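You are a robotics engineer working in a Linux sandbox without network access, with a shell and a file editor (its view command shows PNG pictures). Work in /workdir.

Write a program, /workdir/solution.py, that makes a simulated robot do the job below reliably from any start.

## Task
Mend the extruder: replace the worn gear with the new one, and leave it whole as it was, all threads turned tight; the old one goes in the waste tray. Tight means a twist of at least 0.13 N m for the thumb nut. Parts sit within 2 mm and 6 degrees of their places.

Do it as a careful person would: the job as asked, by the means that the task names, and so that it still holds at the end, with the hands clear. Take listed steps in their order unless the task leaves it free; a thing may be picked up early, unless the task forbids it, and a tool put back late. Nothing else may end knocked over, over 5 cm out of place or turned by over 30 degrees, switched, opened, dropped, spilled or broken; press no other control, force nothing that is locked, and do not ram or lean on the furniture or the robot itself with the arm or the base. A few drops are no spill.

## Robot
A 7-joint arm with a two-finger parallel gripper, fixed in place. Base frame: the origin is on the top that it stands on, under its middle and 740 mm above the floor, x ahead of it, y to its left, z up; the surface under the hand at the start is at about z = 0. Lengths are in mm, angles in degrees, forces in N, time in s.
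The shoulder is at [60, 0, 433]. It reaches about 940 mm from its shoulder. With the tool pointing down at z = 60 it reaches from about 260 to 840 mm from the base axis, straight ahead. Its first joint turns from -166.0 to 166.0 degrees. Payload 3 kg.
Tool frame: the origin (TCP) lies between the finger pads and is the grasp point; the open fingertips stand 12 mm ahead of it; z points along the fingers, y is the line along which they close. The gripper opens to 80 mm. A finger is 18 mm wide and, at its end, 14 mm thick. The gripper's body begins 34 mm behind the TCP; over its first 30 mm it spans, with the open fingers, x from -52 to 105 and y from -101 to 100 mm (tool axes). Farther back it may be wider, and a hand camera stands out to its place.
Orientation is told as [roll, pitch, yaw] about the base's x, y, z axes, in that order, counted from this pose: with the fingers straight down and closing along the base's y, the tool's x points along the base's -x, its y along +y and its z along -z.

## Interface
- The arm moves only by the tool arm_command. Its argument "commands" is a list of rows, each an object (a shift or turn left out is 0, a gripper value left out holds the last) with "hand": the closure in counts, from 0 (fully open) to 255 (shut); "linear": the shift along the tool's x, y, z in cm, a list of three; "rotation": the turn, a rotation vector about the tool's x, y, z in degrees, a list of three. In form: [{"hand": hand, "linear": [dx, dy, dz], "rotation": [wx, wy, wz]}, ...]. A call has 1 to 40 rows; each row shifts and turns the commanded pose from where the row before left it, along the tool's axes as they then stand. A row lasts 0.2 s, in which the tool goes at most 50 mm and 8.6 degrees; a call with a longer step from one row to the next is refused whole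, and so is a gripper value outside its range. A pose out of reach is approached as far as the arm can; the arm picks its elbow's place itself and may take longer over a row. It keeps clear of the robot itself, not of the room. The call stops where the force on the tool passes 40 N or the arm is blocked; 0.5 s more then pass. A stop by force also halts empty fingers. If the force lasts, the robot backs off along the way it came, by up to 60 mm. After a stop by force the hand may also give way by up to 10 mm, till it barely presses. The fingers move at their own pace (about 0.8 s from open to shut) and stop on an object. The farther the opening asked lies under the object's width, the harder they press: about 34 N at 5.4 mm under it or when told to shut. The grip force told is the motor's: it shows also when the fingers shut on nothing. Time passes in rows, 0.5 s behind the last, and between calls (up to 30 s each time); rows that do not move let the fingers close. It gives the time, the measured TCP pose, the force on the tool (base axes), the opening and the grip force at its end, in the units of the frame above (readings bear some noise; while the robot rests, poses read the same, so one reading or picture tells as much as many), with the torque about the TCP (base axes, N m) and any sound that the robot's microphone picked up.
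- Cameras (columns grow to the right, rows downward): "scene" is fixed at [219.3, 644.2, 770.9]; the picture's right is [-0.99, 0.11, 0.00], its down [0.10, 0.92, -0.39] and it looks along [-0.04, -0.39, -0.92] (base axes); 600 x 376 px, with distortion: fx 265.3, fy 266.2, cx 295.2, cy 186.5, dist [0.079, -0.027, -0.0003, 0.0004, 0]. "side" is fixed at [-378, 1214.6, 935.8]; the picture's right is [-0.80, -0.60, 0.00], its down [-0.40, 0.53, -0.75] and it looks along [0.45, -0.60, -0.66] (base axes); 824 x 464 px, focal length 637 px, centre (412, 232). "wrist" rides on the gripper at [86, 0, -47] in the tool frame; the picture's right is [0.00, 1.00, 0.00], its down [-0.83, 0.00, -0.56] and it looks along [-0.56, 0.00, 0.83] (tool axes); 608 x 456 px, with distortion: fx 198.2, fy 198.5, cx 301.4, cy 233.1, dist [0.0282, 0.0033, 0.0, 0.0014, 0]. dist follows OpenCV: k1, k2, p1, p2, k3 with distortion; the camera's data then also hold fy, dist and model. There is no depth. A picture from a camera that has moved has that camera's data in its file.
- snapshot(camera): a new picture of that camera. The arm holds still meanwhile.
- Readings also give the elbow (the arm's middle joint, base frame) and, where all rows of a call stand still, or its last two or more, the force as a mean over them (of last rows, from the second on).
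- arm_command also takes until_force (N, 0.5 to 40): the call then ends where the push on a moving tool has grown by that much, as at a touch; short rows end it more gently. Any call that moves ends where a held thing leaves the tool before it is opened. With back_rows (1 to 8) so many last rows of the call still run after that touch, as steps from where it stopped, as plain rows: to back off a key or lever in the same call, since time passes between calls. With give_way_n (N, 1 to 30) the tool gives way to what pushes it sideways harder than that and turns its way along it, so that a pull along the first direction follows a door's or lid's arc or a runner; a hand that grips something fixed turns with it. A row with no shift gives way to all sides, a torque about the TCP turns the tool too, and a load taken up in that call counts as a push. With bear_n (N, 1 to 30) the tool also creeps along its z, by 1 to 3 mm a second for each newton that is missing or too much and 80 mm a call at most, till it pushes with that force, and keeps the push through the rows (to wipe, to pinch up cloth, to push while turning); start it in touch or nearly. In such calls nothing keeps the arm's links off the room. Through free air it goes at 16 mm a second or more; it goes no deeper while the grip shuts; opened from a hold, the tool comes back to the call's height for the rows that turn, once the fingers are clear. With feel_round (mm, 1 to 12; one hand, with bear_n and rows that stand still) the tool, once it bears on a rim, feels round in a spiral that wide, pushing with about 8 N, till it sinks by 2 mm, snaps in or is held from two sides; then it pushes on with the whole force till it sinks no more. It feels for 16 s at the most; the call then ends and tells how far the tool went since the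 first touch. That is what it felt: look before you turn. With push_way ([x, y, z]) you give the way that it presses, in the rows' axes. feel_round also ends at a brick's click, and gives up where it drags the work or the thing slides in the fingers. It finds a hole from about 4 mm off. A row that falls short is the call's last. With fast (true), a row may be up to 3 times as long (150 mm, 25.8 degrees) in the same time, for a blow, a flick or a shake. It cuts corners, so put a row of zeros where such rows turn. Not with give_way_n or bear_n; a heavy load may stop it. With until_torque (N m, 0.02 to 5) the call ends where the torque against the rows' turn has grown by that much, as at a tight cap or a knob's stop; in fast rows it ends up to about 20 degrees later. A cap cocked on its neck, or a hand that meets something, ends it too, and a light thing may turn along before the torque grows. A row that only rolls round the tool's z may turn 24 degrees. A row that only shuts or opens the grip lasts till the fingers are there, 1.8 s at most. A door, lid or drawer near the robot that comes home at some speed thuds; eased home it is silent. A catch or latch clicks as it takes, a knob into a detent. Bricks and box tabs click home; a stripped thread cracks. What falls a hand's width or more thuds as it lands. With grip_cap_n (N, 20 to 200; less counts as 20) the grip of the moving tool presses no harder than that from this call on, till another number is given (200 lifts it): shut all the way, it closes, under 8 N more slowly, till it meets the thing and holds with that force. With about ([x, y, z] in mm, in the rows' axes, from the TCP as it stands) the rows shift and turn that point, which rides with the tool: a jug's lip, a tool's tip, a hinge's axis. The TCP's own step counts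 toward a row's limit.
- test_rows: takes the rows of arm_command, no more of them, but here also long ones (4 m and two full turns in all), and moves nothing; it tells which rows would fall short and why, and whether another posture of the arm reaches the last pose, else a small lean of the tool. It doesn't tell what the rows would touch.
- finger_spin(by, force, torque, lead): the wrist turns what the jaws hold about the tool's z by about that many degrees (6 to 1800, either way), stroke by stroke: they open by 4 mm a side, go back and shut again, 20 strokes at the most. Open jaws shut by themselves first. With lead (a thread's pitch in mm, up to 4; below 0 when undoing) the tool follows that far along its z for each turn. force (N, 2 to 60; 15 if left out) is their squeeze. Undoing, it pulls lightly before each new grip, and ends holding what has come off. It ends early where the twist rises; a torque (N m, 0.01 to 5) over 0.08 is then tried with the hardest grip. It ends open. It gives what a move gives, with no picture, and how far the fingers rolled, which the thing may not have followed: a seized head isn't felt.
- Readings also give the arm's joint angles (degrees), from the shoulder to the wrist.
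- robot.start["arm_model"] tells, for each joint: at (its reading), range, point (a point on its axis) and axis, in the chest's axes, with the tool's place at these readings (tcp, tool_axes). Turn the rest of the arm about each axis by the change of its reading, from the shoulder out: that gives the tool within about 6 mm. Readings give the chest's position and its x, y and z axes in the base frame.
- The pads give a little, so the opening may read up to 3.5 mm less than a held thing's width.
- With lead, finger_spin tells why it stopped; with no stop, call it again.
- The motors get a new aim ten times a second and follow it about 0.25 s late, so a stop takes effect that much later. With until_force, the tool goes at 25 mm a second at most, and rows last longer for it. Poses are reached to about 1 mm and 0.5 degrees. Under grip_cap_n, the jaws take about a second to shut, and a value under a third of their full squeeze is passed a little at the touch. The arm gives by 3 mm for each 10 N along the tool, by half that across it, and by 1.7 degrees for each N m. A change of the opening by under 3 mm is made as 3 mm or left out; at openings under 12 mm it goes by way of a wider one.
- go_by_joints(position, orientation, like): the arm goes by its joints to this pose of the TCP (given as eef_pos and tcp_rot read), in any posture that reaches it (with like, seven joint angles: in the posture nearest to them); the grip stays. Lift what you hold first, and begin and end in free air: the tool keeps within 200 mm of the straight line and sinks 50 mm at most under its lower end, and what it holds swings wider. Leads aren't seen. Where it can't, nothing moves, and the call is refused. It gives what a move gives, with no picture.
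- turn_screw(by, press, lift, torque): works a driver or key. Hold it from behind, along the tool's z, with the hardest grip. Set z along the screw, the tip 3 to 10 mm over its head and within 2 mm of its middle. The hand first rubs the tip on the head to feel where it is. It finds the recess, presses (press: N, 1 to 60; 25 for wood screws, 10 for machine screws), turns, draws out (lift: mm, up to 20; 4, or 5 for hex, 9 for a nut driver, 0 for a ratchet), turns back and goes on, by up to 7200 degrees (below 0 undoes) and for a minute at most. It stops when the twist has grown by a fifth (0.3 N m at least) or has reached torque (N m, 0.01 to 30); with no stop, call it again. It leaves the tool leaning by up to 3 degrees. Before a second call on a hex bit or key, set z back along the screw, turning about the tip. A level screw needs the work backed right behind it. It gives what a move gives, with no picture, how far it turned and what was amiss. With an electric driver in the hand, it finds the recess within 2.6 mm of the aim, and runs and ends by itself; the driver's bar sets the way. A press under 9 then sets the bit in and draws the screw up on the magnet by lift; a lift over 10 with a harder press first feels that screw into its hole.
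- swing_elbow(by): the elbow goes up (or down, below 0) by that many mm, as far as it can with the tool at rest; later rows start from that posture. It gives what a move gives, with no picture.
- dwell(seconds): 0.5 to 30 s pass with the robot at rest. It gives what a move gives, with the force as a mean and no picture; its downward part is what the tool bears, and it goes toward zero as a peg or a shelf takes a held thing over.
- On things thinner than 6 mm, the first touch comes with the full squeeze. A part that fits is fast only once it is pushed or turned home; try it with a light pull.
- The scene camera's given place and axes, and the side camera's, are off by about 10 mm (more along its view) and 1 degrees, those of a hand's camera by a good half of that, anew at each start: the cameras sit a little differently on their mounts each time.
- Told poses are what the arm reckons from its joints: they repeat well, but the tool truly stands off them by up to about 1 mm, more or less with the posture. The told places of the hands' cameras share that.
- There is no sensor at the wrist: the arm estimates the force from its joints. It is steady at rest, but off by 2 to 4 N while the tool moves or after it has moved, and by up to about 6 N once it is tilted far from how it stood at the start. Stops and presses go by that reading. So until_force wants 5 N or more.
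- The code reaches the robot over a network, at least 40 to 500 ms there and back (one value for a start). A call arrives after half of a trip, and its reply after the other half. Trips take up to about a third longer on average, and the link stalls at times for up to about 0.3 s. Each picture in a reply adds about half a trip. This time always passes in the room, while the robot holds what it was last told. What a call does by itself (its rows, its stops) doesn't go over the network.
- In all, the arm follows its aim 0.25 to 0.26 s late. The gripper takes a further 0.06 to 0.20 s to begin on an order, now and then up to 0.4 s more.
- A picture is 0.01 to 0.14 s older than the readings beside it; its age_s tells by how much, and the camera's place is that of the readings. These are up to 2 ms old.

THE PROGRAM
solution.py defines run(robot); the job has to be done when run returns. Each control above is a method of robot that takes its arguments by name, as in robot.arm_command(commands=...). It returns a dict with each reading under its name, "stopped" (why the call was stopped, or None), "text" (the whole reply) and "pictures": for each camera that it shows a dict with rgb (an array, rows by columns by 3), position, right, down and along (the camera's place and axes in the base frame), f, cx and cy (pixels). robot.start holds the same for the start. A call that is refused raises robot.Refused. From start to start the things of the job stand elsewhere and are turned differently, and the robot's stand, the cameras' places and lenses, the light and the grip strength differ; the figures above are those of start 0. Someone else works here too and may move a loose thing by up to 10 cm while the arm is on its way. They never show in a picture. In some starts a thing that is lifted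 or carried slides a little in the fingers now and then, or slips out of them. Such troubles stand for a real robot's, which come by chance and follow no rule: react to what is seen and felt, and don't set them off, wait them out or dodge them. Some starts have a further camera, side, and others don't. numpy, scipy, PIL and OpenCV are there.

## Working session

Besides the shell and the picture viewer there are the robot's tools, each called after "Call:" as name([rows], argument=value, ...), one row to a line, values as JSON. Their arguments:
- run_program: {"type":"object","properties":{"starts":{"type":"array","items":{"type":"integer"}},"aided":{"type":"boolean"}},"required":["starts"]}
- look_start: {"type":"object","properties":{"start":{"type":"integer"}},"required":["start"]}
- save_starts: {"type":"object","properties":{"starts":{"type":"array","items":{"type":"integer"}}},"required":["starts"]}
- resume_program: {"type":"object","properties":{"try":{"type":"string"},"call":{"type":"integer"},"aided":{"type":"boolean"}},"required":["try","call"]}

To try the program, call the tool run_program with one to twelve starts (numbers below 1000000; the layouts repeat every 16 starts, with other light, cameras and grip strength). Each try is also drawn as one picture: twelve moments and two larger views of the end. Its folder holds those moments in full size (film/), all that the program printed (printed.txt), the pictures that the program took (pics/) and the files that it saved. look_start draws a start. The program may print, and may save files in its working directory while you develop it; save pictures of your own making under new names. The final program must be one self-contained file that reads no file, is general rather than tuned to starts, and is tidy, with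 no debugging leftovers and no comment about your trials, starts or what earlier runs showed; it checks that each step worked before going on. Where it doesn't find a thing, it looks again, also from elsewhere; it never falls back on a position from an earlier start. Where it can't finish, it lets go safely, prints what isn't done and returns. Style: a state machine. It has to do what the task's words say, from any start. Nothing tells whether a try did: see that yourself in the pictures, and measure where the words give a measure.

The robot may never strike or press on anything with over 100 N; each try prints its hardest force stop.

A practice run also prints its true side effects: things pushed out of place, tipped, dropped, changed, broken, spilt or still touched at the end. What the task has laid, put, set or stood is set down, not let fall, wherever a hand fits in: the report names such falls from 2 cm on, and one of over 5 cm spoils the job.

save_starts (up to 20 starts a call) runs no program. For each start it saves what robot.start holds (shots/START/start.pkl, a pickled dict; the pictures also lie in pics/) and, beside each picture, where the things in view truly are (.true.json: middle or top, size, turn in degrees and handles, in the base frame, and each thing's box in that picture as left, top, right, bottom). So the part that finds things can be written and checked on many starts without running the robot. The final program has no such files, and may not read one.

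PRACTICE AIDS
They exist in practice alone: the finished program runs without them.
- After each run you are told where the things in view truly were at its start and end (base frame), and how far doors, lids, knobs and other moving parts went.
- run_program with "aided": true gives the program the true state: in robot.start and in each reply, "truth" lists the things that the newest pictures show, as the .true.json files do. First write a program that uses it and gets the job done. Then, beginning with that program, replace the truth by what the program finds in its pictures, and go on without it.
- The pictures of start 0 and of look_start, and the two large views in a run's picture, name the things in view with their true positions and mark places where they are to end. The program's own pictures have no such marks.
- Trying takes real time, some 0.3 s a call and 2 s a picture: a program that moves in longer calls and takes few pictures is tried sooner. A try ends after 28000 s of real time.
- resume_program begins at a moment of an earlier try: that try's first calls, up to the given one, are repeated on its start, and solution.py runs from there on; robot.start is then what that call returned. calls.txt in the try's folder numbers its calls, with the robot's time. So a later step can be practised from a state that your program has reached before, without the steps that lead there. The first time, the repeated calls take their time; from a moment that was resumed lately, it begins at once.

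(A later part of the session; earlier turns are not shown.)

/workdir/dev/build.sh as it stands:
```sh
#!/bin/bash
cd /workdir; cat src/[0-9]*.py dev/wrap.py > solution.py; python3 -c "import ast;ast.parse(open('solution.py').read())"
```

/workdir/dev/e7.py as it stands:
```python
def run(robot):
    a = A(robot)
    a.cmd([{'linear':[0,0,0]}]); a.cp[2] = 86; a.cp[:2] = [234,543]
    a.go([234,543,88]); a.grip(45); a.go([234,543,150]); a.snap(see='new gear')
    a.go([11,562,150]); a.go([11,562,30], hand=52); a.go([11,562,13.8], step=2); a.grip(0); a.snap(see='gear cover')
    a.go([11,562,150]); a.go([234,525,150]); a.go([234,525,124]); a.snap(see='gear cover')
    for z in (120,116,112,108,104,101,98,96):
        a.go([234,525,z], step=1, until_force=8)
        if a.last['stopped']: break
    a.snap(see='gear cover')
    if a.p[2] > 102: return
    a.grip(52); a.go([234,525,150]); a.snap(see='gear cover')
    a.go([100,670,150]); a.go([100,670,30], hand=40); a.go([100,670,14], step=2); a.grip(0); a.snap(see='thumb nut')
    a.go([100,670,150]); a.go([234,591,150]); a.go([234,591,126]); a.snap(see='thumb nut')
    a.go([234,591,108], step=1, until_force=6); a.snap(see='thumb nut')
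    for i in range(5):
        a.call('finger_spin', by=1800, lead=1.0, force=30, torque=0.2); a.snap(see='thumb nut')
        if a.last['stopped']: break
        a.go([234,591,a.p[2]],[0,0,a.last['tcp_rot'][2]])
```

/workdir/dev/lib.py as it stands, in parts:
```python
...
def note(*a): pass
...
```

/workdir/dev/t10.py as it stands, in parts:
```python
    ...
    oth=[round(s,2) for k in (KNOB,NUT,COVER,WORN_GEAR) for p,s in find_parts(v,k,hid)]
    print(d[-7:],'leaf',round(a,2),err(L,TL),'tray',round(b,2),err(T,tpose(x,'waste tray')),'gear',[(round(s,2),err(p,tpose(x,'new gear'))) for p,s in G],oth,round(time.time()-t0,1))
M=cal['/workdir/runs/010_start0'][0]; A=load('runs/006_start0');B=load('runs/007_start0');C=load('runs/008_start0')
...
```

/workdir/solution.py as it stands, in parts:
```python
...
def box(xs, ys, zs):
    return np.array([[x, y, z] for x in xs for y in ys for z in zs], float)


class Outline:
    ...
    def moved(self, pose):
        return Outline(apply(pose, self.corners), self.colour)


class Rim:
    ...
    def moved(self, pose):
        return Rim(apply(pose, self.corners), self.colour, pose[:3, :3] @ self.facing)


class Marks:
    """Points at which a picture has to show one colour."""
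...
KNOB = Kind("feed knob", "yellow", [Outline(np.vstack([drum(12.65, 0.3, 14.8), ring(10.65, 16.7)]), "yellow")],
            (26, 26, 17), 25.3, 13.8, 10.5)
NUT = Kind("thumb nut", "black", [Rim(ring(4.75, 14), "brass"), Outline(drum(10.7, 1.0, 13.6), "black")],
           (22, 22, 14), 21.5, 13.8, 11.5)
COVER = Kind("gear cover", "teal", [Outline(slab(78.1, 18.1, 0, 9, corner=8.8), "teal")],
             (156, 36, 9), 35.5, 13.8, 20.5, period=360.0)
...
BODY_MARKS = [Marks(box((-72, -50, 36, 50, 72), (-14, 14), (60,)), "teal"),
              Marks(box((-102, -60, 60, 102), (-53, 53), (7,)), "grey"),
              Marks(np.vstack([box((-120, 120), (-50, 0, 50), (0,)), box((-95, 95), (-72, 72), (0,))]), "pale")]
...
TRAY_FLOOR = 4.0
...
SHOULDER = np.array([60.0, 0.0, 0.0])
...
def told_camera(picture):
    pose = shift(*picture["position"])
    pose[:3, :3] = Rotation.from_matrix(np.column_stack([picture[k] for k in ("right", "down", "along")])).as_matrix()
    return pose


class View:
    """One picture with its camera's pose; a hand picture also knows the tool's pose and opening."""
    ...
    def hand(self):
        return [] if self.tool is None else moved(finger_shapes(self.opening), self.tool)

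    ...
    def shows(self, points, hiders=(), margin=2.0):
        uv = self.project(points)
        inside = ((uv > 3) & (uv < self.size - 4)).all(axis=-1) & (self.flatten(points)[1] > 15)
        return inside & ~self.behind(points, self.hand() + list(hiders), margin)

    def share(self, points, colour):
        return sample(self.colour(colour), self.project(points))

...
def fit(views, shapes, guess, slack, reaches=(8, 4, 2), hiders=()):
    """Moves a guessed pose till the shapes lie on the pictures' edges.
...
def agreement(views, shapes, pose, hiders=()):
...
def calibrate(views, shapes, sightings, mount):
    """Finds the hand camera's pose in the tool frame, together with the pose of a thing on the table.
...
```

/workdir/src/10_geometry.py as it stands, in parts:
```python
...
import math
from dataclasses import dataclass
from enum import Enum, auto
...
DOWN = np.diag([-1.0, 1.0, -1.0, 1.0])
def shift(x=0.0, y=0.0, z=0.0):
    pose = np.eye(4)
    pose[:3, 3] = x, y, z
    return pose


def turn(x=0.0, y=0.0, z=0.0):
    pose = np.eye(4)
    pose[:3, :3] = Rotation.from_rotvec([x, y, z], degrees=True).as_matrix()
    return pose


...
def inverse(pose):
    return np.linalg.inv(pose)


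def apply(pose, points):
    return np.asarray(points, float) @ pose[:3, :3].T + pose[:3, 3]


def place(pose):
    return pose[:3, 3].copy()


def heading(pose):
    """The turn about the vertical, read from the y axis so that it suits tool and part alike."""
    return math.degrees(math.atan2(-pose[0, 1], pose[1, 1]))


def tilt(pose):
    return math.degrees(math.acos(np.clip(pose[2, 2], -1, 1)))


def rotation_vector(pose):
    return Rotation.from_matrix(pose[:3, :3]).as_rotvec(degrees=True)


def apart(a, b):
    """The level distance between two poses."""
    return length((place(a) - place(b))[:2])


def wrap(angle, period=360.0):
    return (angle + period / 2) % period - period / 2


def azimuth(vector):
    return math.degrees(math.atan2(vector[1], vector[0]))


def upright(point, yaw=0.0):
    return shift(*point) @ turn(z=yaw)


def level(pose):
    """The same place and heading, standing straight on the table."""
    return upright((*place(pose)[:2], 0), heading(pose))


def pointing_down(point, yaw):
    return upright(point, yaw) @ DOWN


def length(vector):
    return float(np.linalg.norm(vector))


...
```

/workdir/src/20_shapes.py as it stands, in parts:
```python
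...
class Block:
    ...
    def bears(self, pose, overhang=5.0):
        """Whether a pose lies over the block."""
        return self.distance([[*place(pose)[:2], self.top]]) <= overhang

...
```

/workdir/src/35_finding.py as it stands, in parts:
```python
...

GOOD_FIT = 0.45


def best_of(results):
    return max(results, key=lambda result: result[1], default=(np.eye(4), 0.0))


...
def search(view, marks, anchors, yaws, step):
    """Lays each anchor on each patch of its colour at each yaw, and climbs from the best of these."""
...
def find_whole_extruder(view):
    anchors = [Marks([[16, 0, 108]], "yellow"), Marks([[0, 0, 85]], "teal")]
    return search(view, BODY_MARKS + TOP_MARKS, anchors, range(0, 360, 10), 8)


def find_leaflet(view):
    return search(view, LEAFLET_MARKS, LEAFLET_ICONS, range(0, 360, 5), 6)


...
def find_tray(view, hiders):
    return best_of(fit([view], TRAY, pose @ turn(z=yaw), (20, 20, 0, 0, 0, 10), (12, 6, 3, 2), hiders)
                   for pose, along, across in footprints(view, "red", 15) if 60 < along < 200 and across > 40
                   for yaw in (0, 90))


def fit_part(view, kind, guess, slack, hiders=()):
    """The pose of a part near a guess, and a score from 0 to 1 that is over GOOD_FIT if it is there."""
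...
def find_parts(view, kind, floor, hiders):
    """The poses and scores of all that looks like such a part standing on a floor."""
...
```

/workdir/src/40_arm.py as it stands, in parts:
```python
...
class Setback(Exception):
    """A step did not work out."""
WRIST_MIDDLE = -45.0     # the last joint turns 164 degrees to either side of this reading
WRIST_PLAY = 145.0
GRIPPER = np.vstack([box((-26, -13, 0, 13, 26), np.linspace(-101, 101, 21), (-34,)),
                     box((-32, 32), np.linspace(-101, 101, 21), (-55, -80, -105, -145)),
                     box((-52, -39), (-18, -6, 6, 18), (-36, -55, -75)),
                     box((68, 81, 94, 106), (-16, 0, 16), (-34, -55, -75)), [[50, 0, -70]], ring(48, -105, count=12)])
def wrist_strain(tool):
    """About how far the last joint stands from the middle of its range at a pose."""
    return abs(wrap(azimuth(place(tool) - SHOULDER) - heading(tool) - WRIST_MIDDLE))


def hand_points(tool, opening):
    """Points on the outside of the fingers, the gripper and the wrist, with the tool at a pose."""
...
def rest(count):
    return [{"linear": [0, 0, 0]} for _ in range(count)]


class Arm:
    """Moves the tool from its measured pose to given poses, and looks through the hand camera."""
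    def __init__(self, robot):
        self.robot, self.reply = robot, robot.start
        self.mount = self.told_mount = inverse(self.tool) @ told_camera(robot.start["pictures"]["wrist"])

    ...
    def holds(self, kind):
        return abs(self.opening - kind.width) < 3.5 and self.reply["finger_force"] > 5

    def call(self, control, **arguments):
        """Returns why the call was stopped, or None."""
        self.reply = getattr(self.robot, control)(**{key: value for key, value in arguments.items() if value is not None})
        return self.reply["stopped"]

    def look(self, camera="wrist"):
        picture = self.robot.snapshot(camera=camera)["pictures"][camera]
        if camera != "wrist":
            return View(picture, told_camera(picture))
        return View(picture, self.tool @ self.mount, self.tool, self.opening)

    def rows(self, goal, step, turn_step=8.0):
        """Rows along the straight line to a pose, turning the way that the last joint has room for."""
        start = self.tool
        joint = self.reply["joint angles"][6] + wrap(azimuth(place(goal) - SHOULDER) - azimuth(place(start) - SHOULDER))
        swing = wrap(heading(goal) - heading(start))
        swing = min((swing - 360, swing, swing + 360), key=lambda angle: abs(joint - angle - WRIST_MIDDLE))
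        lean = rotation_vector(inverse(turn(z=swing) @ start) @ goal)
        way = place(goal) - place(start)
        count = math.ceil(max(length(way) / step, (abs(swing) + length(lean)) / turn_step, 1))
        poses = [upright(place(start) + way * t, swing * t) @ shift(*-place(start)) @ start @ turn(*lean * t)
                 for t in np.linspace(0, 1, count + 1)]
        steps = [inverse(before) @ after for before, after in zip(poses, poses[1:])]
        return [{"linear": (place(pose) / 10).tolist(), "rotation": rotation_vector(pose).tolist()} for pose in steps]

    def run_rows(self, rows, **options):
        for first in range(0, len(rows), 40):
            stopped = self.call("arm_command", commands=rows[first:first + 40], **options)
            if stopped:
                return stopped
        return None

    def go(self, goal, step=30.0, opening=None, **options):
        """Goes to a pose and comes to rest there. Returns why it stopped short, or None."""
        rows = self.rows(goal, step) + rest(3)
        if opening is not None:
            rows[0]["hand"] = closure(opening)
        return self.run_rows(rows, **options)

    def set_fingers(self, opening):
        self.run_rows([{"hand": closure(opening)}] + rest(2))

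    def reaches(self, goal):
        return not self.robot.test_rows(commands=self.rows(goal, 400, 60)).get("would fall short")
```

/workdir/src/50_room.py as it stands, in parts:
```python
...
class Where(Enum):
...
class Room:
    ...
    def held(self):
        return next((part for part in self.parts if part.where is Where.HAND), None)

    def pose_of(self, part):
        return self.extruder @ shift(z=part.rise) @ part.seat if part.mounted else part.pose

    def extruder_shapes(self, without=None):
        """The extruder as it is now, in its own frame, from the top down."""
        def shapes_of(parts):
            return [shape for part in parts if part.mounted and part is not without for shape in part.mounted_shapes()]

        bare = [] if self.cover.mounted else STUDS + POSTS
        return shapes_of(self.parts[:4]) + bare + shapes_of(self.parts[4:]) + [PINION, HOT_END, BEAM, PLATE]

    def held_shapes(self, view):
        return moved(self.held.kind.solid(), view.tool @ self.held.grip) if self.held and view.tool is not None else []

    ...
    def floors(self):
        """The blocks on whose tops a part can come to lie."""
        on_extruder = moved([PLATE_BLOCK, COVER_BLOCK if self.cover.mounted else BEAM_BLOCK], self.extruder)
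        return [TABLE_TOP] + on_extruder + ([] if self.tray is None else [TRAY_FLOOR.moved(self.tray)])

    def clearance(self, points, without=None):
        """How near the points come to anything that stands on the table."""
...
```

```bash
cd /workdir && cat > src/60_job.py <<'E'
# ---------------------------------------------------------------- moving about, looking and holding

TRAVEL_Z = 150.0
OVERVIEW_Z = 330.0
TOUCH = 7.0             # N, the push that counts as a touch
FINGER_ROOM = 22.0      # how much wider than a part the fingers open round it

# Places of the tool (x, y, z, yaw) in the extruder's frame.
OVERVIEW = (0, -40, OVERVIEW_Z, 90)
LOOKOUTS = [(0, -50, 200, 90), (0, -30, 200, 270), (0, -170, 220, 180), OVERVIEW, (-190, -60, 220, 180),
            (190, -90, 220, 180), (0, -200, OVERVIEW_Z, 90), (190, 20, OVERVIEW_Z, 180), (-170, 20, OVERVIEW_Z, 180)]


def turns_round(yaw):
    """Headings all round, the nearest to a yaw first."""
    return yaw + np.array(sorted(range(-180, 180, 15), key=abs))


class Worker:
    """The skills that the steps of the job are made of."""

    def __init__(self, robot):
        self.arm, self.room = Arm(robot), Room()

    @property
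    def work_yaw(self):
        """The fingers close across the cover, and the camera looks along it from the knob's end."""
        return heading(self.room.extruder) + 180

    # ---- moving

    def confirm_hold(self):
        part = self.room.held
        if part and not self.arm.holds(part.kind):
            part.where, part.pose = Where.LOST, level(self.arm.tool @ part.grip)
            raise Setback(f"the {part.kind.name} slipped out of the fingers")

    def move(self, goal, **options):
        stopped = self.arm.go(goal, **options)
        self.confirm_hold()
        if stopped:
            raise Setback(f"the arm was stopped: {stopped}")

    def feel(self, goal, step, force=TOUCH):
        """Moves gently; returns whether something was met on the way."""
        stopped = self.arm.go(goal, step=step, until_force=force)
        self.confirm_hold()
        return bool(stopped)

    def rise(self, height):
        if place(self.arm.tool)[2] < height - 3:
            self.move(shift(z=height - place(self.arm.tool)[2]) @ self.arm.tool)

    def travel(self, goal, opening=None):
        """Up, across at a height that clears everything, and down to a pose in free air."""
        start = self.arm.tool
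        if apart(start, goal) > 12 or length(rotation_vector(inverse(start) @ goal)) > 10:
            lowest = max(TRAVEL_Z, min(place(start)[2], place(goal)[2]))
            for height in np.append(np.arange(lowest, OVERVIEW_Z, 30), OVERVIEW_Z):
                ends = [shift(z=max(height - place(pose)[2], 0)) @ pose for pose in (start, goal)]
                if self.room.clearance(np.vstack([hand_points(pose, 80) for pose in self.arm.path(*ends, 25, 15)])) > 12:
                    break
            self.rise(height)
            self.move(ends[1], opening=opening)
        if length(place(self.arm.tool) - place(goal)) > 3 or opening is not None:
            self.move(goal, opening=opening, until_force=15 if place(goal)[2] < TRAVEL_Z - 5 else None)

    def descend(self, goal):
        """Comes down to a pose in two legs, the second taking out the first one's error."""
        for height in (5, 0):
            if self.feel(shift(z=height) @ goal, step=5, force=10):
                raise Setback("the hand met something on its way down")

    def look_from(self, lookout):
        self.travel(self.room.extruder @ pointing_down(lookout[:3], lookout[3]))
        return self.arm.look()

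    # ---- keeping track of things

    def track_extruder(self, view):
        """Updates the extruder's pose from a picture; returns whether it was found."""
        room = self.room
        shapes, hiders = room.extruder_shapes(), room.held_shapes(view)
        pose, score = fit([view], shapes, level(room.extruder), (4, 4, 0.5, 0, 0, 2), hiders=hiders)
        if score < SURE_FIT:
            yaws = heading(room.extruder) + np.arange(-60, 61, 10)
            guess, _ = search(view, BODY_MARKS, [Marks(box((-50, 0, 50), (0,), (70,)), "teal")], yaws, 12)
            pose, score = best_of([(pose, score), fit([view], shapes, guess, (15, 15, 0.5, 0, 0, 6), (16, 8, 4, 2), hiders)])
        note("track", pose, score)
        if score >= GOOD_FIT:
            room.extruder = pose
        return score >= GOOD_FIT

    def track_tray(self, view):
        pose, score = find_tray(view, self.room.hiders(view))
        note("tray", pose, score)
        if score >= GOOD_FIT:
            self.room.tray = pose
        return score >= GOOD_FIT

    def track_leaflet(self, view):
        pose, score = find_leaflet(view)
        if score > 0.7:
            self.room.leaflet = pose

    def look_for(self, seen, name):
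        """Looks at the workplace from one place after another till seen(view) holds."""
        for lookout in LOOKOUTS:
            view = self.look_from(lookout)
            self.track_extruder(view)
            if self.room.leaflet is None:
                self.track_leaflet(view)
            if seen(view):
                return
        raise Setback(f"the {name} was not found")

    def hover_over_extruder(self, goal, opening=None):
        """Brings the tool to a pose given in the extruder's frame, and returns the picture taken there."""
        for _ in range(4):
            expected = self.room.extruder
            self.travel(expected @ goal, opening)
            view = self.arm.look()
            if not self.track_extruder(view):
                self.look_for(self.track_extruder, "extruder")
            elif apart(expected @ goal, self.room.extruder @ goal) < 6:
                return view
        raise Setback("the extruder does not stay in its place")

    def rise_seen(self, part, view):
        """How high over its seat a picture shows a part on its pin or stud; None if it is not there."""
        kind, seat = part.kind, self.room.extruder @ part.seat
        hiders = self.room.hiders(view, over=place(seat)[2] + kind.size[2] / 2, without=part)
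        slack = (0.3, 0.3, 3, 0, 0, 6 if kind.toothed else 0)
        found = [fit_part(view, kind, shift(z=rise) @ seat, slack, hiders) for rise in np.arange(0, kind.entry + 1, 4)]
        found = [(place(pose)[2] - place(seat)[2], score) for pose, score in found]
        rise, score = best_of((rise, score - abs(rise - part.rise) / 100) for rise, score in found if -4 < rise < kind.entry + 3)
        note(f"    on axis {kind.name} {found and rise if score else None} {score:.2f}")
        return max(rise, 0.0) if score >= GOOD_FIT else None

    def spot(self, part, view):
        """Updates the pose of a part that lies about from a picture; returns whether it was found."""
        room, kind = self.room, part.kind
        twins = [room.pose_of(other) for other in room.parts
                 if other.kind is kind and other is not part and (other.mounted or other.where is Where.LYING)]
        pose, score = best_of((pose, score / (1 + apart(pose, part.pose) / 1000)) for floor in room.floors()
                              for pose, score in find_parts(view, kind, floor, room.hiders(view, floor.top))
                              if all(apart(pose, twin) > 18 for twin in twins))
        note("spot " + kind.name, pose, score)
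        if not score:
            return False
        turned = wrap(heading(pose) - heading(part.pose), min(kind.period, 180)) if kind.period else 0
        part.pose, part.where = upright(place(pose), heading(part.pose) + turned), Where.LYING
        return True

    # ---- planning the hand's poses

    def room_for_hand(self, tool, part, floor):
        """How well the hand, open round a part, keeps off other things and off the floor."""
        points = hand_points(tool, part.kind.width + FINGER_ROOM)
        gripper = apply(tool, GRIPPER)
        return min(self.room.clearance(points, without=part), 3 * (gripper[:, 2].min() - floor))

    def grasp_pose(self, part):
        """The tool's pose for taking a lying part: straight down if there is room, else leaning."""
        kind, (x, y, floor) = part.kind, place(part.pose)
        usual = heading(part.pose) + 180 if kind in (KNOB, COVER) else self.work_yaw
        yaws = (usual, usual + 180) if kind is COVER else turns_round(usual)
        for lean, wanted in ((0, 15), (0, 7), (15, 7), (-15, 7), (26, 7), (-26, 7), (-38, 7), (0, 2), (26, 2), (-26, 2), (-42, 2)):
            tips = 12 * math.cos(math.radians(lean)) + 9 * math.sin(math.radians(abs(lean)))
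            for yaw in yaws:
                tool = pointing_down((x, y, floor + kind.grip_height - 12 + tips), yaw) @ turn(y=-lean)
                if wrist_strain(tool) < WRIST_PLAY and self.room_for_hand(tool, part, floor) > wanted and self.arm.reaches(tool):
                    return tool
        raise Setback(f"there is no room for the hand at the {kind.name}")

    def parking_pose(self, part):
        """The tool's pose for setting the held part on the free table in front of the extruder."""
        room, kind = self.room, part.kind
        footprint = box(np.linspace(-0.5, 0.5, 7) * kind.size[0], np.linspace(-0.5, 0.5, 3) * kind.size[1], (5,))
        yaws = (0, 180) if kind is COVER else turns_round(0 if kind is KNOB else 180 - heading(inverse(part.grip)))
        spots = sorted(itertools.product(range(-260, 261, 20), (-195, -230, -270)), key=lambda s: abs(s[0]) - 5 * s[1])
        for margin, (x, y) in itertools.product((45, 25), spots):
            if room.clearance(apply(level(room.extruder) @ shift(x, y), footprint)) < margin:
                continue
            for yaw in yaws:
                tool = level(room.extruder) @ upright((x, y, 0), yaw) @ inverse(part.grip)
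                if wrist_strain(tool) < WRIST_PLAY and room.clearance(hand_points(tool, kind.width + FINGER_ROOM)) > 15:
                    if self.arm.reaches(tool):
                        return tool
                    break
        raise Setback(f"there is no free place for the {kind.name}")

    def tray_pose(self, part):
        """The tool's pose for setting the worn gear in the tray, leaning outward if that is far away."""
        tray = self.room.tray
        outward = azimuth(place(tray) - SHOULDER)
        inward = np.clip(apply(turn(z=outward - heading(tray)), (-30, 0, 0))[:2], (-22, -12), (22, 12))
        for lean, pull in ((0, 0), (0, 0.7), (10, 1), (16, 1), (22, 1), (30, 1)):
            foot = apply(tray, (*inward * pull, TRAY_FLOOR.top + 25 * math.sin(math.radians(lean))))
            leaning = turn(z=outward) @ turn(y=-lean) @ turn(z=-outward)
            for yaw in turns_round(self.work_yaw - heading(inverse(part.grip))):
                tool = shift(*foot) @ leaning @ turn(z=yaw) @ inverse(part.grip)
                gripper = apply(tool, GRIPPER)
                if (wrist_strain(tool) < WRIST_PLAY and min(self.room.clearance(gripper), gripper[:, 2].min()) > 12
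                        and self.room.clearance(hand_points(tool, part.kind.width + 10)) > 2):
                    if self.arm.reaches(shift(*apply(turn(z=outward), (10, 0, -5))) @ tool):
                        return tool
                    break
        raise Setback("the waste tray is out of reach")

    def seated_pose(self, part):
        """The tool's pose, in the extruder's frame, at which the held part sits in its place."""
        poses = [part.seat @ turn(z=spin) @ inverse(part.grip) for spin in np.arange(0, 360, part.kind.period or 15)]
        if part.kind is KNOB and wrist_strain(self.room.extruder @ poses[0]) < WRIST_PLAY:
            return poses[0]
        return min(poses, key=lambda pose: abs(wrap(heading(pose) - 180)))

    # ---- holding

    def close_on(self, part, pose):
        """Shuts the fingers on a part that stands at a pose, and notes how it lies between them."""
        self.arm.set_fingers(0)
        if not self.arm.holds(part.kind):
            raise Setback(f"the fingers did not close on the {part.kind.name}")
        grip = inverse(self.arm.tool) @ pose
        part.grip, part.where = shift(y=-grip[1, 3]) @ grip, Where.HAND
        note("grip " + part.kind.name, part.grip, 1)

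    def check_grip(self, view):
        """Sees whether the held part has slid or rolled between the fingers."""
        part = self.room.held
        pose, score = best_of(fit_part(view, part.kind, shift(z=-sag) @ view.tool @ part.grip, part.kind.play)
                              for sag in (0, 3, 6))
        note("held " + part.kind.name, inverse(view.tool) @ pose, score)
        if score >= GOOD_FIT:
            part.grip = inverse(view.tool) @ pose

    def set_down(self, goal):
        """Lowers the held part, which is to stand when the tool is at goal, till it touches."""
        if not self.feel(shift(z=9) @ goal, step=5):
            self.feel(shift(z=-8) @ goal, step=1)
        if abs(place(self.arm.tool)[2] - place(goal)[2]) > 7:
            raise Setback(f"the {self.room.held.kind.name} did not come to stand where it should")

    def let_go(self, part, where, room=FINGER_ROOM):
        part.pose, part.where = level(self.arm.tool @ part.grip), where
        self.arm.set_fingers(part.kind.width + room)

    def draw_off(self, part):
        """Lifts the held part off its pin or stud, but does not force it."""
        start = self.arm.tool
        if self.feel(shift(z=max(part.kind.entry - part.rise, 0) + 6) @ start, step=3, force=25 if part.kind is KNOB else 12):
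            self.feel(start, step=3)
            self.let_go(part, Where.LOOSE)
            raise Setback(f"the {part.kind.name} is stuck")
        part.rise = 0.0
        self.rise(TRAVEL_Z)


E
cat > src/70_steps.py <<'E'
# ---------------------------------------------------------------- the state machine

class State(Enum):
    SURVEY = auto()
    CHOOSE = auto()
    SEEK = auto()
    TAKE_HOLD = auto()
    UNSCREW = auto()
    LIFT_OFF = auto()
    PARK = auto()
    DISCARD = auto()
    PICK_UP = auto()
    LINE_UP = auto()
    PUSH_HOME = auto()
    SCREW_ON = auto()
    TIGHTEN = auto()
    INSPECT = auto()
    RECOVER = auto()
    GIVE_UP = auto()
    END = auto()


MOST_SETBACKS = 6       # in one step with one part
MOST_STEPS = 400
HOME = 1.5              # mm over its seat at which a part counts as seated
TIGHT = 0.2             # N m; the 0.13 that is asked for, and the reading's noise
TIGHT_ENOUGH = 0.3
SURVEY_PLACES = [OVERVIEW, (0, 0, 210, 90), (0, 0, 160, 90), (0, 0, 160, 270), (60, 0, 160, 180), (0, 0, 160, 180)]


class Job(Worker):
    """Each state is a method of its name that does one step with self.part and returns the next state."""

    def __init__(self, robot):
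        super().__init__(robot)
        self.part = None
        self.surveyed = False
        self.setbacks = Counter()

    def run(self):
        state = State.SURVEY
        for steps in itertools.count():
            if state is State.END:
                return
            note(f"== {state.name} {self.part.kind.name if self.part else ''}")
            try:
                state = self.give_up() if steps > MOST_STEPS else getattr(self, state.name.lower())()
            except (Setback, self.arm.robot.Refused) as setback:
                print(f"{state.name}: {setback}")
                note(f"!! {setback}")
                self.setbacks[state, self.part] += 1
                state = State.RECOVER if self.setbacks[state, self.part] < MOST_SETBACKS else State.GIVE_UP

    # ---- getting to know the workplace

    def first_sight(self):
        """The extruder's rough pose: from the pictures at the start, or else from a look round."""
        arm = self.arm
        views = [View(picture, told_camera(picture), arm.tool if name == "wrist" else None)
                 for name, picture in arm.robot.start["pictures"].items() if not self.setbacks]
        self.rise(OVERVIEW_Z)
        for bearing in (60, 20, 100, -20, -60, None):
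            pose, score = best_of(find_whole_extruder(view) for view in views)
            if score > 0.65:
                return pose
            if bearing is not None:
                self.move(shift(*SHOULDER) @ turn(z=bearing) @ pointing_down((400, 0, OVERVIEW_Z), 0))
                views = [arm.look(), arm.look("scene")]
        raise Setback("the extruder was not found")

    def survey(self):
        """Looks at the extruder from several sides, which also shows how the hand camera really sits."""
        arm, room = self.arm, self.room
        arm.mount = arm.told_mount
        room.extruder = self.first_sight()
        shapes, views = room.extruder_shapes(), []
        for lookout in SURVEY_PLACES:
            views.append(self.look_from(lookout))
            guess, _ = find_whole_extruder(views[-1])
            sighting, _ = fit(views[-1:], shapes, guess, (15, 15, 15, 2, 2, 6), (16, 8, 4, 2))
            mount, pose = calibrate(views, shapes, [room.extruder] * (len(views) - 1) + [sighting], arm.told_mount)
            if min(agreement([view], shapes, pose) for view in views) < GOOD_FIT:
                raise Setback("the pictures do not agree on where the extruder is")
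            arm.mount, room.extruder = mount, pose
            self.track_leaflet(views[0])
        note("calibrated", room.extruder, [round(agreement([view], shapes, room.extruder), 2) for view in views])
        if not self.track_tray(views[0]):
            self.look_for(self.track_tray, "waste tray")
        self.spot(room.new, views[0])
        self.surveyed = True
        return State.CHOOSE

    def due_part(self):
        """The part whose turn it is: off from the knob down, then on again in the leaflet's order."""
        room = self.room
        for part in room.parts:
            if part.where is Where.LOST or (part.where is Where.LYING and place(part.pose)[2] > 30):
                return part
        if room.worn.mounted:
            return next(part for part in room.parts if part.mounted)
        if room.worn.where is not Where.TRAY:
            return room.worn
        return next((part for part in (room.new, room.cover, *room.nuts, room.knob) if part.where is not Where.SEAT), None)

    def choose(self):
        room, due = self.room, self.due_part()
        self.part = part = room.held or due
        if part is None:
            return State.INSPECT
        if part.where is not Where.HAND:
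            return {Where.LOST: State.SEEK, Where.LYING: State.PICK_UP}.get(part.where, State.TAKE_HOLD)
        if part is room.worn:
            return State.DISCARD
        return State.LINE_UP if part is due and not part.regrip else State.PARK

    def seek(self):
        """Finds a part that fell or was moved; it may also have dropped onto its pin or stud."""
        part, room = self.part, self.room

        def seen(view):
            rise = self.rise_seen(part, view) if apart(part.pose, room.extruder @ part.seat) < 60 else None
            if rise is not None:
                part.where, part.rise = Where.LOOSE, rise
            elif self.spot(part, view) and part is room.worn and TRAY_FLOOR.moved(room.tray).bears(part.pose, 0):
                part.where = Where.TRAY
            return part.where is not Where.LOST

        if not seen(self.arm.look()):
            self.look_for(seen, part.kind.name)
        return State.CHOOSE

    # ---- taking apart

    def take_hold(self):
        """Brings the open fingers round a mounted part; all but a nut are then gripped."""
        part, room = self.part, self.room
        view = self.hover_over_extruder(pointing_down((*place(part.seat)[:2], TRAVEL_Z), 180), part.kind.width + FINGER_ROOM)
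        rise = self.rise_seen(part, view)
        if part.where is Where.LOOSE:
            if rise is None:
                part.where, part.pose = Where.LOST, room.extruder @ part.seat
                raise Setback(f"the {part.kind.name} is not where it was left")
            part.rise = rise
        pose = room.pose_of(part)
        self.descend(pointing_down(place(pose) + [0, 0, part.kind.grip_height], self.work_yaw))
        if part.kind is NUT:
            return State.UNSCREW if room.worn.mounted else State.SCREW_ON
        self.close_on(part, pose)
        return State.LIFT_OFF if room.worn.mounted or part is room.worn else State.PUSH_HOME

    def centre_on_nut(self, nut):
        """With the fingers open round a nut: sees how high it stands, and sets the tool on its axis."""
        view = self.arm.look()
        if not self.track_extruder(view):
            raise Setback("the extruder was not found")
        rise = self.rise_seen(nut, view)
        nut.rise = nut.rise if rise is None else rise
        grip = place(self.room.pose_of(nut)) + [0, 0, NUT.grip_height]
        self.move(pointing_down(grip, heading(self.arm.tool)), until_force=15)

    def spin(self, nut, degrees, **options):
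        """Turns a nut along its thread of 1 mm pitch. Returns why that stopped early, or None."""
        nut.where = Where.LOOSE
        squeeze = 60 if self.setbacks[State.UNSCREW, nut] else 30
        stopped = self.arm.call("finger_spin", by=degrees, lead=math.copysign(1, degrees), force=squeeze, **options)
        nut.rise = max(nut.rise - self.arm.reply.get("fingers rolled", 0) / 360, 0)
        return stopped

    def unscrew(self):
        nut = self.part
        for _ in range(5):
            self.spin(nut, -900)
            if self.arm.holds(NUT):
                self.close_on(nut, shift(z=-NUT.grip_height) @ upright(place(self.arm.tool)))
                return State.LIFT_OFF
            self.centre_on_nut(nut)
        raise Setback("the thumb nut does not come off")

    def lift_off(self):
        self.draw_off(self.part)
        return State.CHOOSE

    def park(self):
        part = self.part
        goal = self.parking_pose(part)
        self.travel(shift(z=50) @ goal)
        pose = goal @ part.grip
        self.check_grip(self.arm.look())
        self.set_down(pose @ inverse(part.grip))
        self.let_go(part, Where.LYING)
        self.rise(70)
        if not self.spot(part, self.arm.look()):
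            part.where = Where.LOST
        return State.CHOOSE

    def discard(self):
        part, room = self.part, self.room
        expected = room.tray
        self.travel(shift(z=70) @ self.tray_pose(part))
        if not self.track_tray(self.arm.look()):
            self.look_for(self.track_tray, "waste tray")
            return State.DISCARD
        if apart(expected, room.tray) > 10:
            return State.DISCARD
        self.set_down(self.tray_pose(part))
        self.let_go(part, Where.LOST, room=10)
        self.rise(110)
        if self.shows_worn_gear_in_tray(self.arm.look()):
            part.where = Where.TRAY
        return State.CHOOSE

    def shows_worn_gear_in_tray(self, view):
        if not self.track_tray(view):
            return False
        floor = apply(self.room.tray, box(np.arange(-54, 55, 3), np.arange(-45, 46, 3), (15,)))
        area = 9 * float(view.share(floor[view.shows(floor)], "beige").sum())
        note(f"    beige in tray {area:.0f}")
        return area > 600

    # ---- putting together

    def pick_up(self):
        part = self.part
        expected, goal = part.pose, self.grasp_pose(part)
        self.travel(shift(z=45) @ goal, part.kind.width + FINGER_ROOM)
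        if not self.spot(part, self.arm.look()):
            part.where = Where.LOST
            return State.CHOOSE
        goal = part.pose @ inverse(expected) @ goal
        if length(place(expected) - place(part.pose)) > 8 or self.room_for_hand(goal, part, place(part.pose)[2]) < 1:
            return State.PICK_UP
        self.descend(goal)
        self.close_on(part, part.pose)
        part.regrip = tilt(goal @ DOWN) > 5 or place(part.pose)[2] > 1
        return State.CHOOSE

    def line_up(self):
        """Brings the held part to just over its pin or stud, and corrects that by what is seen there."""
        part, room = self.part, self.room
        goal = self.seated_pose(part)
        aside = -50 if part.kind is COVER else 0
        self.check_grip(self.hover_over_extruder(shift(y=aside, z=TRAVEL_Z - place(goal)[2]) @ goal))
        goal = room.extruder @ self.seated_pose(part)
        self.travel(shift(z=TRAVEL_Z - place(goal)[2]) @ goal)
        self.descend(shift(z=part.kind.entry + 6) @ goal)
        view = self.arm.look()
        if not self.track_extruder(view) or apart(goal, room.extruder @ self.seated_pose(part)) > 6:
            raise Setback("the extruder was moved")
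        self.check_grip(view)
        self.feel(shift(z=part.kind.entry + 2) @ room.extruder @ self.seated_pose(part), step=2)
        return State.PUSH_HOME

    def push_home(self):
        arm, part, kind = self.arm, self.part, self.part.kind
        goal = self.room.extruder @ self.seated_pose(part)

        def rise():
            part.rise = max(place(arm.tool)[2] - place(goal)[2], 0)
            note(f"    rise {part.rise:.1f}")
            return part.rise

        def push(force=TOUCH):
            self.feel(shift(z=-rise() - 0.4 * force) @ arm.tool, step=1.5, force=force)

        push()
        entered = 8.5 if kind in (NUT, KNOB) else HOME
        if rise() > entered:
            arm.run_rows(rest(3), bear_n=10, feel_round=4)
            self.confirm_hold()
        for twist_by in (5, -10, 12) if kind.toothed else ():
            if HOME < rise() < 16:
                self.feel(shift(z=3) @ arm.tool, step=1.5)
                self.feel(arm.tool @ turn(z=twist_by), step=1.5)
                push()
        for force in (24, 34) if kind is KNOB else ():
            if HOME < rise() <= entered:
                push(force)
        if rise() > (entered if kind is NUT else HOME):
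            self.draw_off(part)
            part.regrip = True
            raise Setback(f"the {kind.name} did not go on")
        if kind is NUT:
            return State.SCREW_ON
        self.let_go(part, Where.LOOSE)
        self.rise(TRAVEL_Z)
        return self.confirm_seat(part)

    def confirm_seat(self, part):
        view = self.arm.look()
        rise = self.rise_seen(part, view) if self.track_extruder(view) else None
        if rise is None or rise > HOME:
            raise Setback(f"the {part.kind.name} is not seen in its seat")
        part.where, part.rise = Where.SEAT, 0.0
        return State.CHOOSE

    def screw_on(self):
        nut = self.part
        for _ in range(6):
            stopped = self.spin(nut, 900, torque=TIGHT)
            self.centre_on_nut(nut)
            if stopped and nut.rise < HOME:
                return State.TIGHTEN
        raise Setback("the thumb nut does not go down its thread")

    def tighten(self):
        """Turns on with the hardest grip, and reads the twist against that of the empty hand."""
        arm, nut = self.arm, self.part

        def roll():
            arm.run_rows([{"rotation": [0, 0, 2]} for _ in range(2)])
            return arm.reply["torque"][2]

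        self.move(pointing_down(place(arm.tool), self.work_yaw + 40), until_force=15)
        self.centre_on_nut(nut)
        idle = np.mean([roll() for _ in range(4)])
        arm.set_fingers(0)
        twists = [0.0]
        while arm.holds(NUT) and max(twists) < TIGHT_ENOUGH and len(twists) < 14:
            twists.append(roll() - idle)
        note(f"    twist {np.round(twists, 2)}")
        arm.set_fingers(NUT.width + 14)
        if max(twists) < TIGHT:
            raise Setback("the thumb nut is not tight yet")
        nut.where, nut.rise = Where.SEAT, 0.0
        self.rise(TRAVEL_Z)
        return State.CHOOSE

    def inspect(self):
        """Sees that all is in its place, and takes the hand away."""
        room = self.room
        unseen = [room.knob, *room.nuts, room.cover]
        for x, y, yaw in ((0, 0, 180), (-50, 0, 180), (50, 0, 180), (0, 0, 90)):
            if unseen:
                view = self.hover_over_extruder(pointing_down((x, y, TRAVEL_Z), yaw), opening=80)
                rises = [self.rise_seen(part, view) for part in unseen]
                unseen = [part for part, rise in zip(unseen, rises) if rise is None or rise > HOME]
        if not self.shows_worn_gear_in_tray(self.look_from(OVERVIEW)):
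            room.worn.where = Where.LOST
            return State.CHOOSE
        for part in unseen:
            print(f"Not confirmed: the {part.kind.name} in its seat.")
        print("The new gear is in, the extruder is together again and the worn gear is in the waste tray.")
        return State.END

    # ---- when something goes wrong

    def recover(self):
        if self.part and not self.room.held:
            self.arm.set_fingers(self.part.kind.width + FINGER_ROOM)
        self.rise(TRAVEL_Z)
        return State.CHOOSE if self.surveyed else State.SURVEY

    def give_up(self):
        """Puts down what is held, takes the hand away and tells what is left to do."""
        room = self.room
        self.part = room.held or self.part
        for step in (self.recover, self.put_away, lambda: self.rise(OVERVIEW_Z)):
            try:
                step()
            except (Setback, self.arm.robot.Refused) as setback:
                print(f"GIVE_UP: {setback}")
        for part in room.parts:
            if part.where is not (Where.TRAY if part is room.worn else Where.SEAT):
                print(f"Not done: the {part.kind.name} is not {'in the waste tray' if part is room.worn else 'fitted'}.")
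        return State.END

    def put_away(self):
        if self.room.held:
            self.park()


def run(robot):
    Job(robot).run()
E
python3 - <<'E'
def sub(p,a,b):
    s=open(p).read(); assert a in s,(p,a); open(p,'w').write(s.replace(a,b))
sub('src/10_geometry.py','from dataclasses','from collections import Counter\nfrom dataclasses')
sub('src/35_finding.py','GOOD_FIT = 0.45','GOOD_FIT = 0.45\nSURE_FIT = 0.6')
s=open('src/40_arm.py').read()
a=s.index('    def rows(self'); b=s.index('        steps = [inverse(before)')
s=s[:a]+'''    def path(self, start, goal, step, turn_step):
        """Poses along the straight line between two poses, turning the way that the last joint has room for."""
        joint = self.reply["joint angles"][6] + wrap(azimuth(place(goal) - SHOULDER) - azimuth(place(start) - SHOULDER))
        swing = wrap(heading(goal) - heading(start))
        swing = min((swing - 360, swing, swing + 360), key=lambda angle: abs(joint - angle - WRIST_MIDDLE))
        lean = rotation_vector(inverse(turn(z=swing) @ start) @ goal)
        way = place(goal) - place(start)
        count = math.ceil(max(length(way) / step, (abs(swing) + length(lean)) / turn_step, 1))
        return [upright(place(start) + way * t, swing * t) @ shift(*-place(start)) @ start @ turn(*lean * t)
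                for t in np.linspace(0, 1, count + 1)]

    def rows(self, goal, step, turn_step=8.0):
        poses = self.path(self.tool, goal, step, turn_step)
'''+s[b:]
open('src/40_arm.py','w').write(s)
E
bash dev/build.sh; python3 -m pyflakes solution.py 2>&1 | head
```

```text
python3.13: No module named pyflakes
```

Call:
run_program(starts=[9,14,8,4], aided=true)

```text
start 9: the program ran to its end; ended at 1494 s after 406 calls; force stops 1, the hardest at 40 N; side effects: none; picture: runs/017_start9/film.png
truly, at the start (base frame, mm): new gear middle [184.0, 316.0, 11.0], turned -89.0 degrees; gear cover middle [234.0, 475.0, 91.0], turned -90.0 degrees; thumb nut middle [234.0, 541.0, 102.0], turned -90.0 degrees; thumb nut middle [234.0, 409.0, 102.0], turned -90.0 degrees; feed knob middle [234.0, 459.0, 105.0], turned -90.0 degrees; worn gear middle [234.0, 493.0, 75.0], turned -82.0 degrees; scrap top [264.0, 725.0, 4.0], turned -90.0 degrees
truly, at the end (base frame, mm): new gear middle [232.0, 492.0, 75.0], turned -83.0 degrees; gear cover middle [232.0, 474.0, 91.0], turned -90.0 degrees; thumb nut middle [232.0, 540.0, 102.0], turned -81.0 degrees; thumb nut middle [233.0, 408.0, 102.0], turned 54.0 degrees; feed knob middle [38.0, 472.0, 9.0], turned -105.0 degrees; worn gear middle [264.0, 725.0, 15.0], turned -82.0 degrees; scrap top [264.0, 725.0, 4.0], turned -90.0 degrees; geared extruder middle [227.0, 474.0, 53.0], turned -90.0 degrees
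PARK: the feed knob slipped out of the fingers
PUSH_HOME: the feed knob did not go on
PUSH_HOME: the feed knob did not go on
PUSH_HOME: the feed knob did not go on
PUSH_HOME: the feed knob did not go on
PUSH_HOME: the feed knob did not go on
PUSH_HOME: the feed knob did not go on
Not done: the feed knob is not fitted.

start 14: the program ran to its end; ended at 1099 s after 269 calls; force stops 0; side effects: none; picture: runs/017_start14/film.png
truly, at the start (base frame, mm): new gear middle [45.0, 305.0, 11.0], turned 1.0 degrees; gear cover middle [134.0, 475.0, 91.0], turned -90.0 degrees; thumb nut middle [134.0, 541.0, 102.0], turned -90.0 degrees; thumb nut middle [134.0, 409.0, 102.0], turned -90.0 degrees; feed knob middle [134.0, 459.0, 105.0], turned -90.0 degrees; worn gear middle [134.0, 493.0, 75.0], turned -83.0 degrees; scrap top [164.0, 725.0, 4.0], turned -90.0 degrees; geared extruder middle [129.0, 475.0, 53.0], turned -90.0 degrees; waste tray middle [164.0, 725.0, 13.0], turned -90.0 degrees; leaflet middle [356.0, 352.0, 133.0], turned -84.0 degrees
truly, at the end (base frame, mm): new gear middle [133.0, 493.0, 75.0], turned -157.0 degrees; gear cover middle [133.0, 475.0, 91.0], turned -90.0 degrees; thumb nut middle [133.0, 540.0, 102.0], turned 24.0 degrees; thumb nut middle [133.0, 408.0, 102.0], turned 54.0 degrees; feed knob middle [133.0, 458.0, 105.0], turned -90.0 degrees; worn gear middle [165.0, 725.0, 15.0], turned -76.0 degrees; scrap top [164.0, 725.0, 4.0], turned -90.0 degrees; geared extruder middle [128.0, 474.0, 53.0], turned -90.0 degrees; leaflet middle [356.0, 352.0, 133.0], turned -84.0 degrees; waste tray middle [164.0, 725.0, 13.0], turned -90.0 degrees
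PUSH_HOME: the feed knob is not seen in its seat
The new gear is in, the extruder is together again and the worn gear is in the waste tray.

start 8: the program ran to its end; ended at 1110 s after 299 calls; force stops 0; side effects: none; picture: runs/017_start8/film.png
truly, at the start (base frame, mm): new gear middle [353.0, 292.0, 11.0], turned 62.0 degrees; gear cover middle [284.0, 475.0, 91.0], turned -90.0 degrees; thumb nut middle [284.0, 541.0, 102.0], turned -90.0 degrees; thumb nut middle [284.0, 409.0, 102.0], turned -90.0 degrees; feed knob middle [284.0, 459.0, 105.0], turned -90.0 degrees; worn gear middle [284.0, 493.0, 75.0], turned -82.0 degrees; scrap top [314.0, 725.0, 4.0], turned -90.0 degrees; geared extruder middle [279.0, 475.0, 53.0], turned -90.0 degrees; leaflet middle [547.0, 478.0, 133.0], turned -82.0 degrees
truly, at the end (base frame, mm): new gear middle [282.0, 492.0, 75.0], turned 53.0 degrees; gear cover middle [282.0, 474.0, 91.0], turned -90.0 degrees; thumb nut middle [281.0, 541.0, 102.0], turned 48.0 degrees; thumb nut middle [282.0, 409.0, 102.0], turned 55.0 degrees; feed knob middle [282.0, 459.0, 105.0], turned -90.0 degrees; worn gear middle [314.0, 726.0, 15.0], turned -82.0 degrees; scrap top [314.0, 725.0, 4.0], turned -90.0 degrees; geared extruder middle [277.0, 475.0, 53.0], turned -90.0 degrees; leaflet middle [547.0, 478.0, 133.0], turned -82.0 degrees; waste tray middle [314.0, 725.0, 13.0], turned -90.0 degrees
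TIGHTEN: the thumb nut is not tight yet
The new gear is in, the extruder is together again and the worn gear is in the waste tray.

start 4: the program ran to its end; ended at 1154 s after 302 calls; force stops 0; side effects: none; picture: runs/017_start4/film.png
truly, at the start (base frame, mm): new gear middle [327.0, 309.0, 11.0], turned -64.0 degrees; gear cover middle [284.0, 525.0, 91.0], turned -90.0 degrees; thumb nut middle [284.0, 591.0, 102.0], turned -90.0 degrees; thumb nut middle [284.0, 459.0, 102.0], turned -90.0 degrees; feed knob middle [284.0, 509.0, 105.0], turned -90.0 degrees; worn gear middle [284.0, 543.0, 75.0], turned -82.0 degrees; scrap top [314.0, 775.0, 4.0], turned -90.0 degrees; geared extruder middle [279.0, 525.0, 53.0], turned -90.0 degrees; leaflet middle [505.0, 408.0, 133.0], turned -89.0 degrees
truly, at the end (base frame, mm): new gear middle [282.0, 542.0, 75.0], turned -25.0 degrees; gear cover middle [282.0, 524.0, 91.0], turned -90.0 degrees; thumb nut middle [282.0, 589.0, 102.0], turned 26.0 degrees; thumb nut middle [281.0, 457.0, 102.0], turned 48.0 degrees; feed knob middle [282.0, 507.0, 104.0], turned -91.0 degrees; worn gear middle [304.0, 751.0, 15.0], turned -82.0 degrees; scrap top [314.0, 774.0, 4.0], turned -90.0 degrees; geared extruder middle [277.0, 523.0, 53.0], turned -91.0 degrees; leaflet middle [505.0, 408.0, 133.0], turned -89.0 degrees; waste tray middle [314.0, 774.0, 13.0], turned -90.0 degrees
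LIFT_OFF: the gear cover slipped out of the fingers
LIFT_OFF: the gear cover slipped out of the fingers
PUSH_HOME: the new gear is stuck
The new gear is in, the extruder is together again and the worn gear is in the waste tray.
```

```bash
cd /workdir && L=runs/017_start9/log.txt; grep -n "left the tool\|passed\|40 N\|STOP" $L | grep -v "changed by as much\|come off\|torque asked\|sank" | cut -c1-260; grep -h "twist \[" runs/017_*/log.txt; awk '/== PUSH_HOME feed knob/{c++} c==1' $L | head -14 | grep -v '^#[0-9]* look *$' | sed -e 's/STOP stopped in row \([0-9]*\): the force on the tool changed by as much/TOUCH\1/' | cut -c1-300;  awk '/== PUSH_HOME feed knob/{c=1} c' $L | grep "rise\|knob\[" | grep -o "rise.*\|knob\[[^]]*\]" | uniq | tr '\n' ' ' | cut -c1-1500
```

```text
34:#22 arm 10 t40 p 38.6 473.4 150.1 r -0.4 0.1 90.1 F 0.5 1.4 1.3 Tz -0.11 w 0.0 27.8 STOP stopped in row 8: the held thing left the tool; the commande {'heard': 'thud'} knob[(106,487,13,-95,139)]
554:#324 arm 20 7.0 t1301 p 37.0 472.9 12.0 r 0.0 0.1 90.0 F -1.3 -0.8 2.2 Tz -0.01 w 24.6 35.6 STOP stopped in row 10: the force on the tool passed its limit at  knob[(37,471,9,-105,180)]
    twist [0.   0.02 0.26 0.28 0.26 0.45]
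    twist [0.   0.15 0.14 0.14 0.2  0.44]
    twist [0.   0.21 0.14 0.23 0.14 0.22 0.37]
    twist [0.   0.27 0.19 0.26 0.22 0.3 ]
    twist [ 0.    0.24  0.19  0.23  0.29  0.17  0.11  0.11  0.21  0.15 -0.    0.19  0.33]
    twist [ 0.   -0.07  0.   -0.02  0.13  0.12  0.14 -0.07  0.03 -0.08 -0.07 -0.11 -0.11  0.06]
    twist [0.   0.22 0.21 0.28 0.24 0.23 0.32]
    twist [0.   0.12 0.3  0.29 0.24 0.34]
    twist [0.   0.32]
== PUSH_HOME feed knob
    rise 12.7
#261 arm 14 7.0 t1138 p 232.1 458.5 120.4 r 0.1 0.2 90.5 F 0.1 1.2 1.2 Tz 0.07 w 24.6 36.4 TOUCH4 a  knob[(233,458,115,-103,180)]
    rise 11.2
#262 arm 3 10 4 t1155 p 231.8 460.1 119.1 r 0.1 -0.1 91.0 F -1.2 -0.6 9.5 Tz -0.14 w 24.6 36.4  {'the tool went since the first touch': [-0.5, 1.4, -1.2]} knob[(232,459,115,-103,178)]
    rise 9.9
    rise 9.9
    rise 9.9
#263 arm 6 25 t1157 p 232.3 459.9 123.6 r 0.1 0.0 90.5 F -0.6 0.9 1.1 Tz -0.13 w 24.6 35.5   knob[(233,459,119,-104,178)]
#264 arm 4 t1158 p 231.8 459.9 149.8 r 0.1 0.0 90.5 F -0.8 0.8 0.4 Tz -0.31 w 24.6 36.0   knob[(232,458,146,-104,178)]
!! the feed knob did not go on
== RECOVER feed knob
== CHOOSE feed knob
== PARK feed knob
rise 12.7 knob[(233,458,115,-103,180)] rise 11.2 knob[(232,459,115,-103,178)] rise 9.9 knob[(233,459,119,-104,178)] knob[(232,458,146,-104,178)] knob[(38,472,146,-104,178)] knob[(37,471,59,-104,178)] knob[(38,473,18,-104,178)] knob[(38,472,9,-104,178)] knob[(38,472,9,-104,180)] knob[(37,472,143,-104,180)] knob[(233,457,145,-104,180)] knob[(232,456,125,-104,180)] knob[(232,456,121,-104,180)] knob[(233,457,116,-104,179)] rise 12.3 knob[(233,457,115,-104,179)] rise 11.1 knob[(225,456,115,-104,179)] rise 7.9 rise 8.0 knob[(225,457,115,-105,179)] rise 7.9 knob[(225,456,123,-105,179)] knob[(225,456,147,-105,179)] knob[(37,471,148,-104,179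)] knob[(37,471,61,-105,179)] knob[(37,471,17,-105,179)] knob[(38,472,9,-104,179)] knob[(38,472,9,-104,180)] knob[(38,471,145,-104,180)] knob[(232,457,145,-104,180)] knob[(232,456,126,-104,180)] knob[(233,457,121,-104,180)] knob[(233,456,117,-104,180)] rise 12.9 knob[(233,456,115,-104,180)] rise 11.0 knob[(234,457,115,-106,180)] rise 9.4 knob[(234,456,120,-105,180)] knob[(233,456,147,-105,180)] knob[(38,471,146,-105,180)] knob[(38,471,60,-105,180)] knob[(38,471,17,-105,180)] knob[(37,471,9,-105,180)] knob[(38,470,145,-105,180)] knob[(232,457,145,-105,180)] knob[(233,456,126,-105,180)] knob[(232,457,121,-104,180)] knob[(234,457,116,-105,180)] rise 12.1 knob[(234,457,115,-105,180)] rise 11.2 knob[(235,458,115,-106,179)] rise 9.9 knob[(236,457,119,-105,179)] knob[(236,457,146,-105,179)] knob[(37,471,146,-105,179)] knob[(37,471,59,-105,179)] knob[(37,4
```

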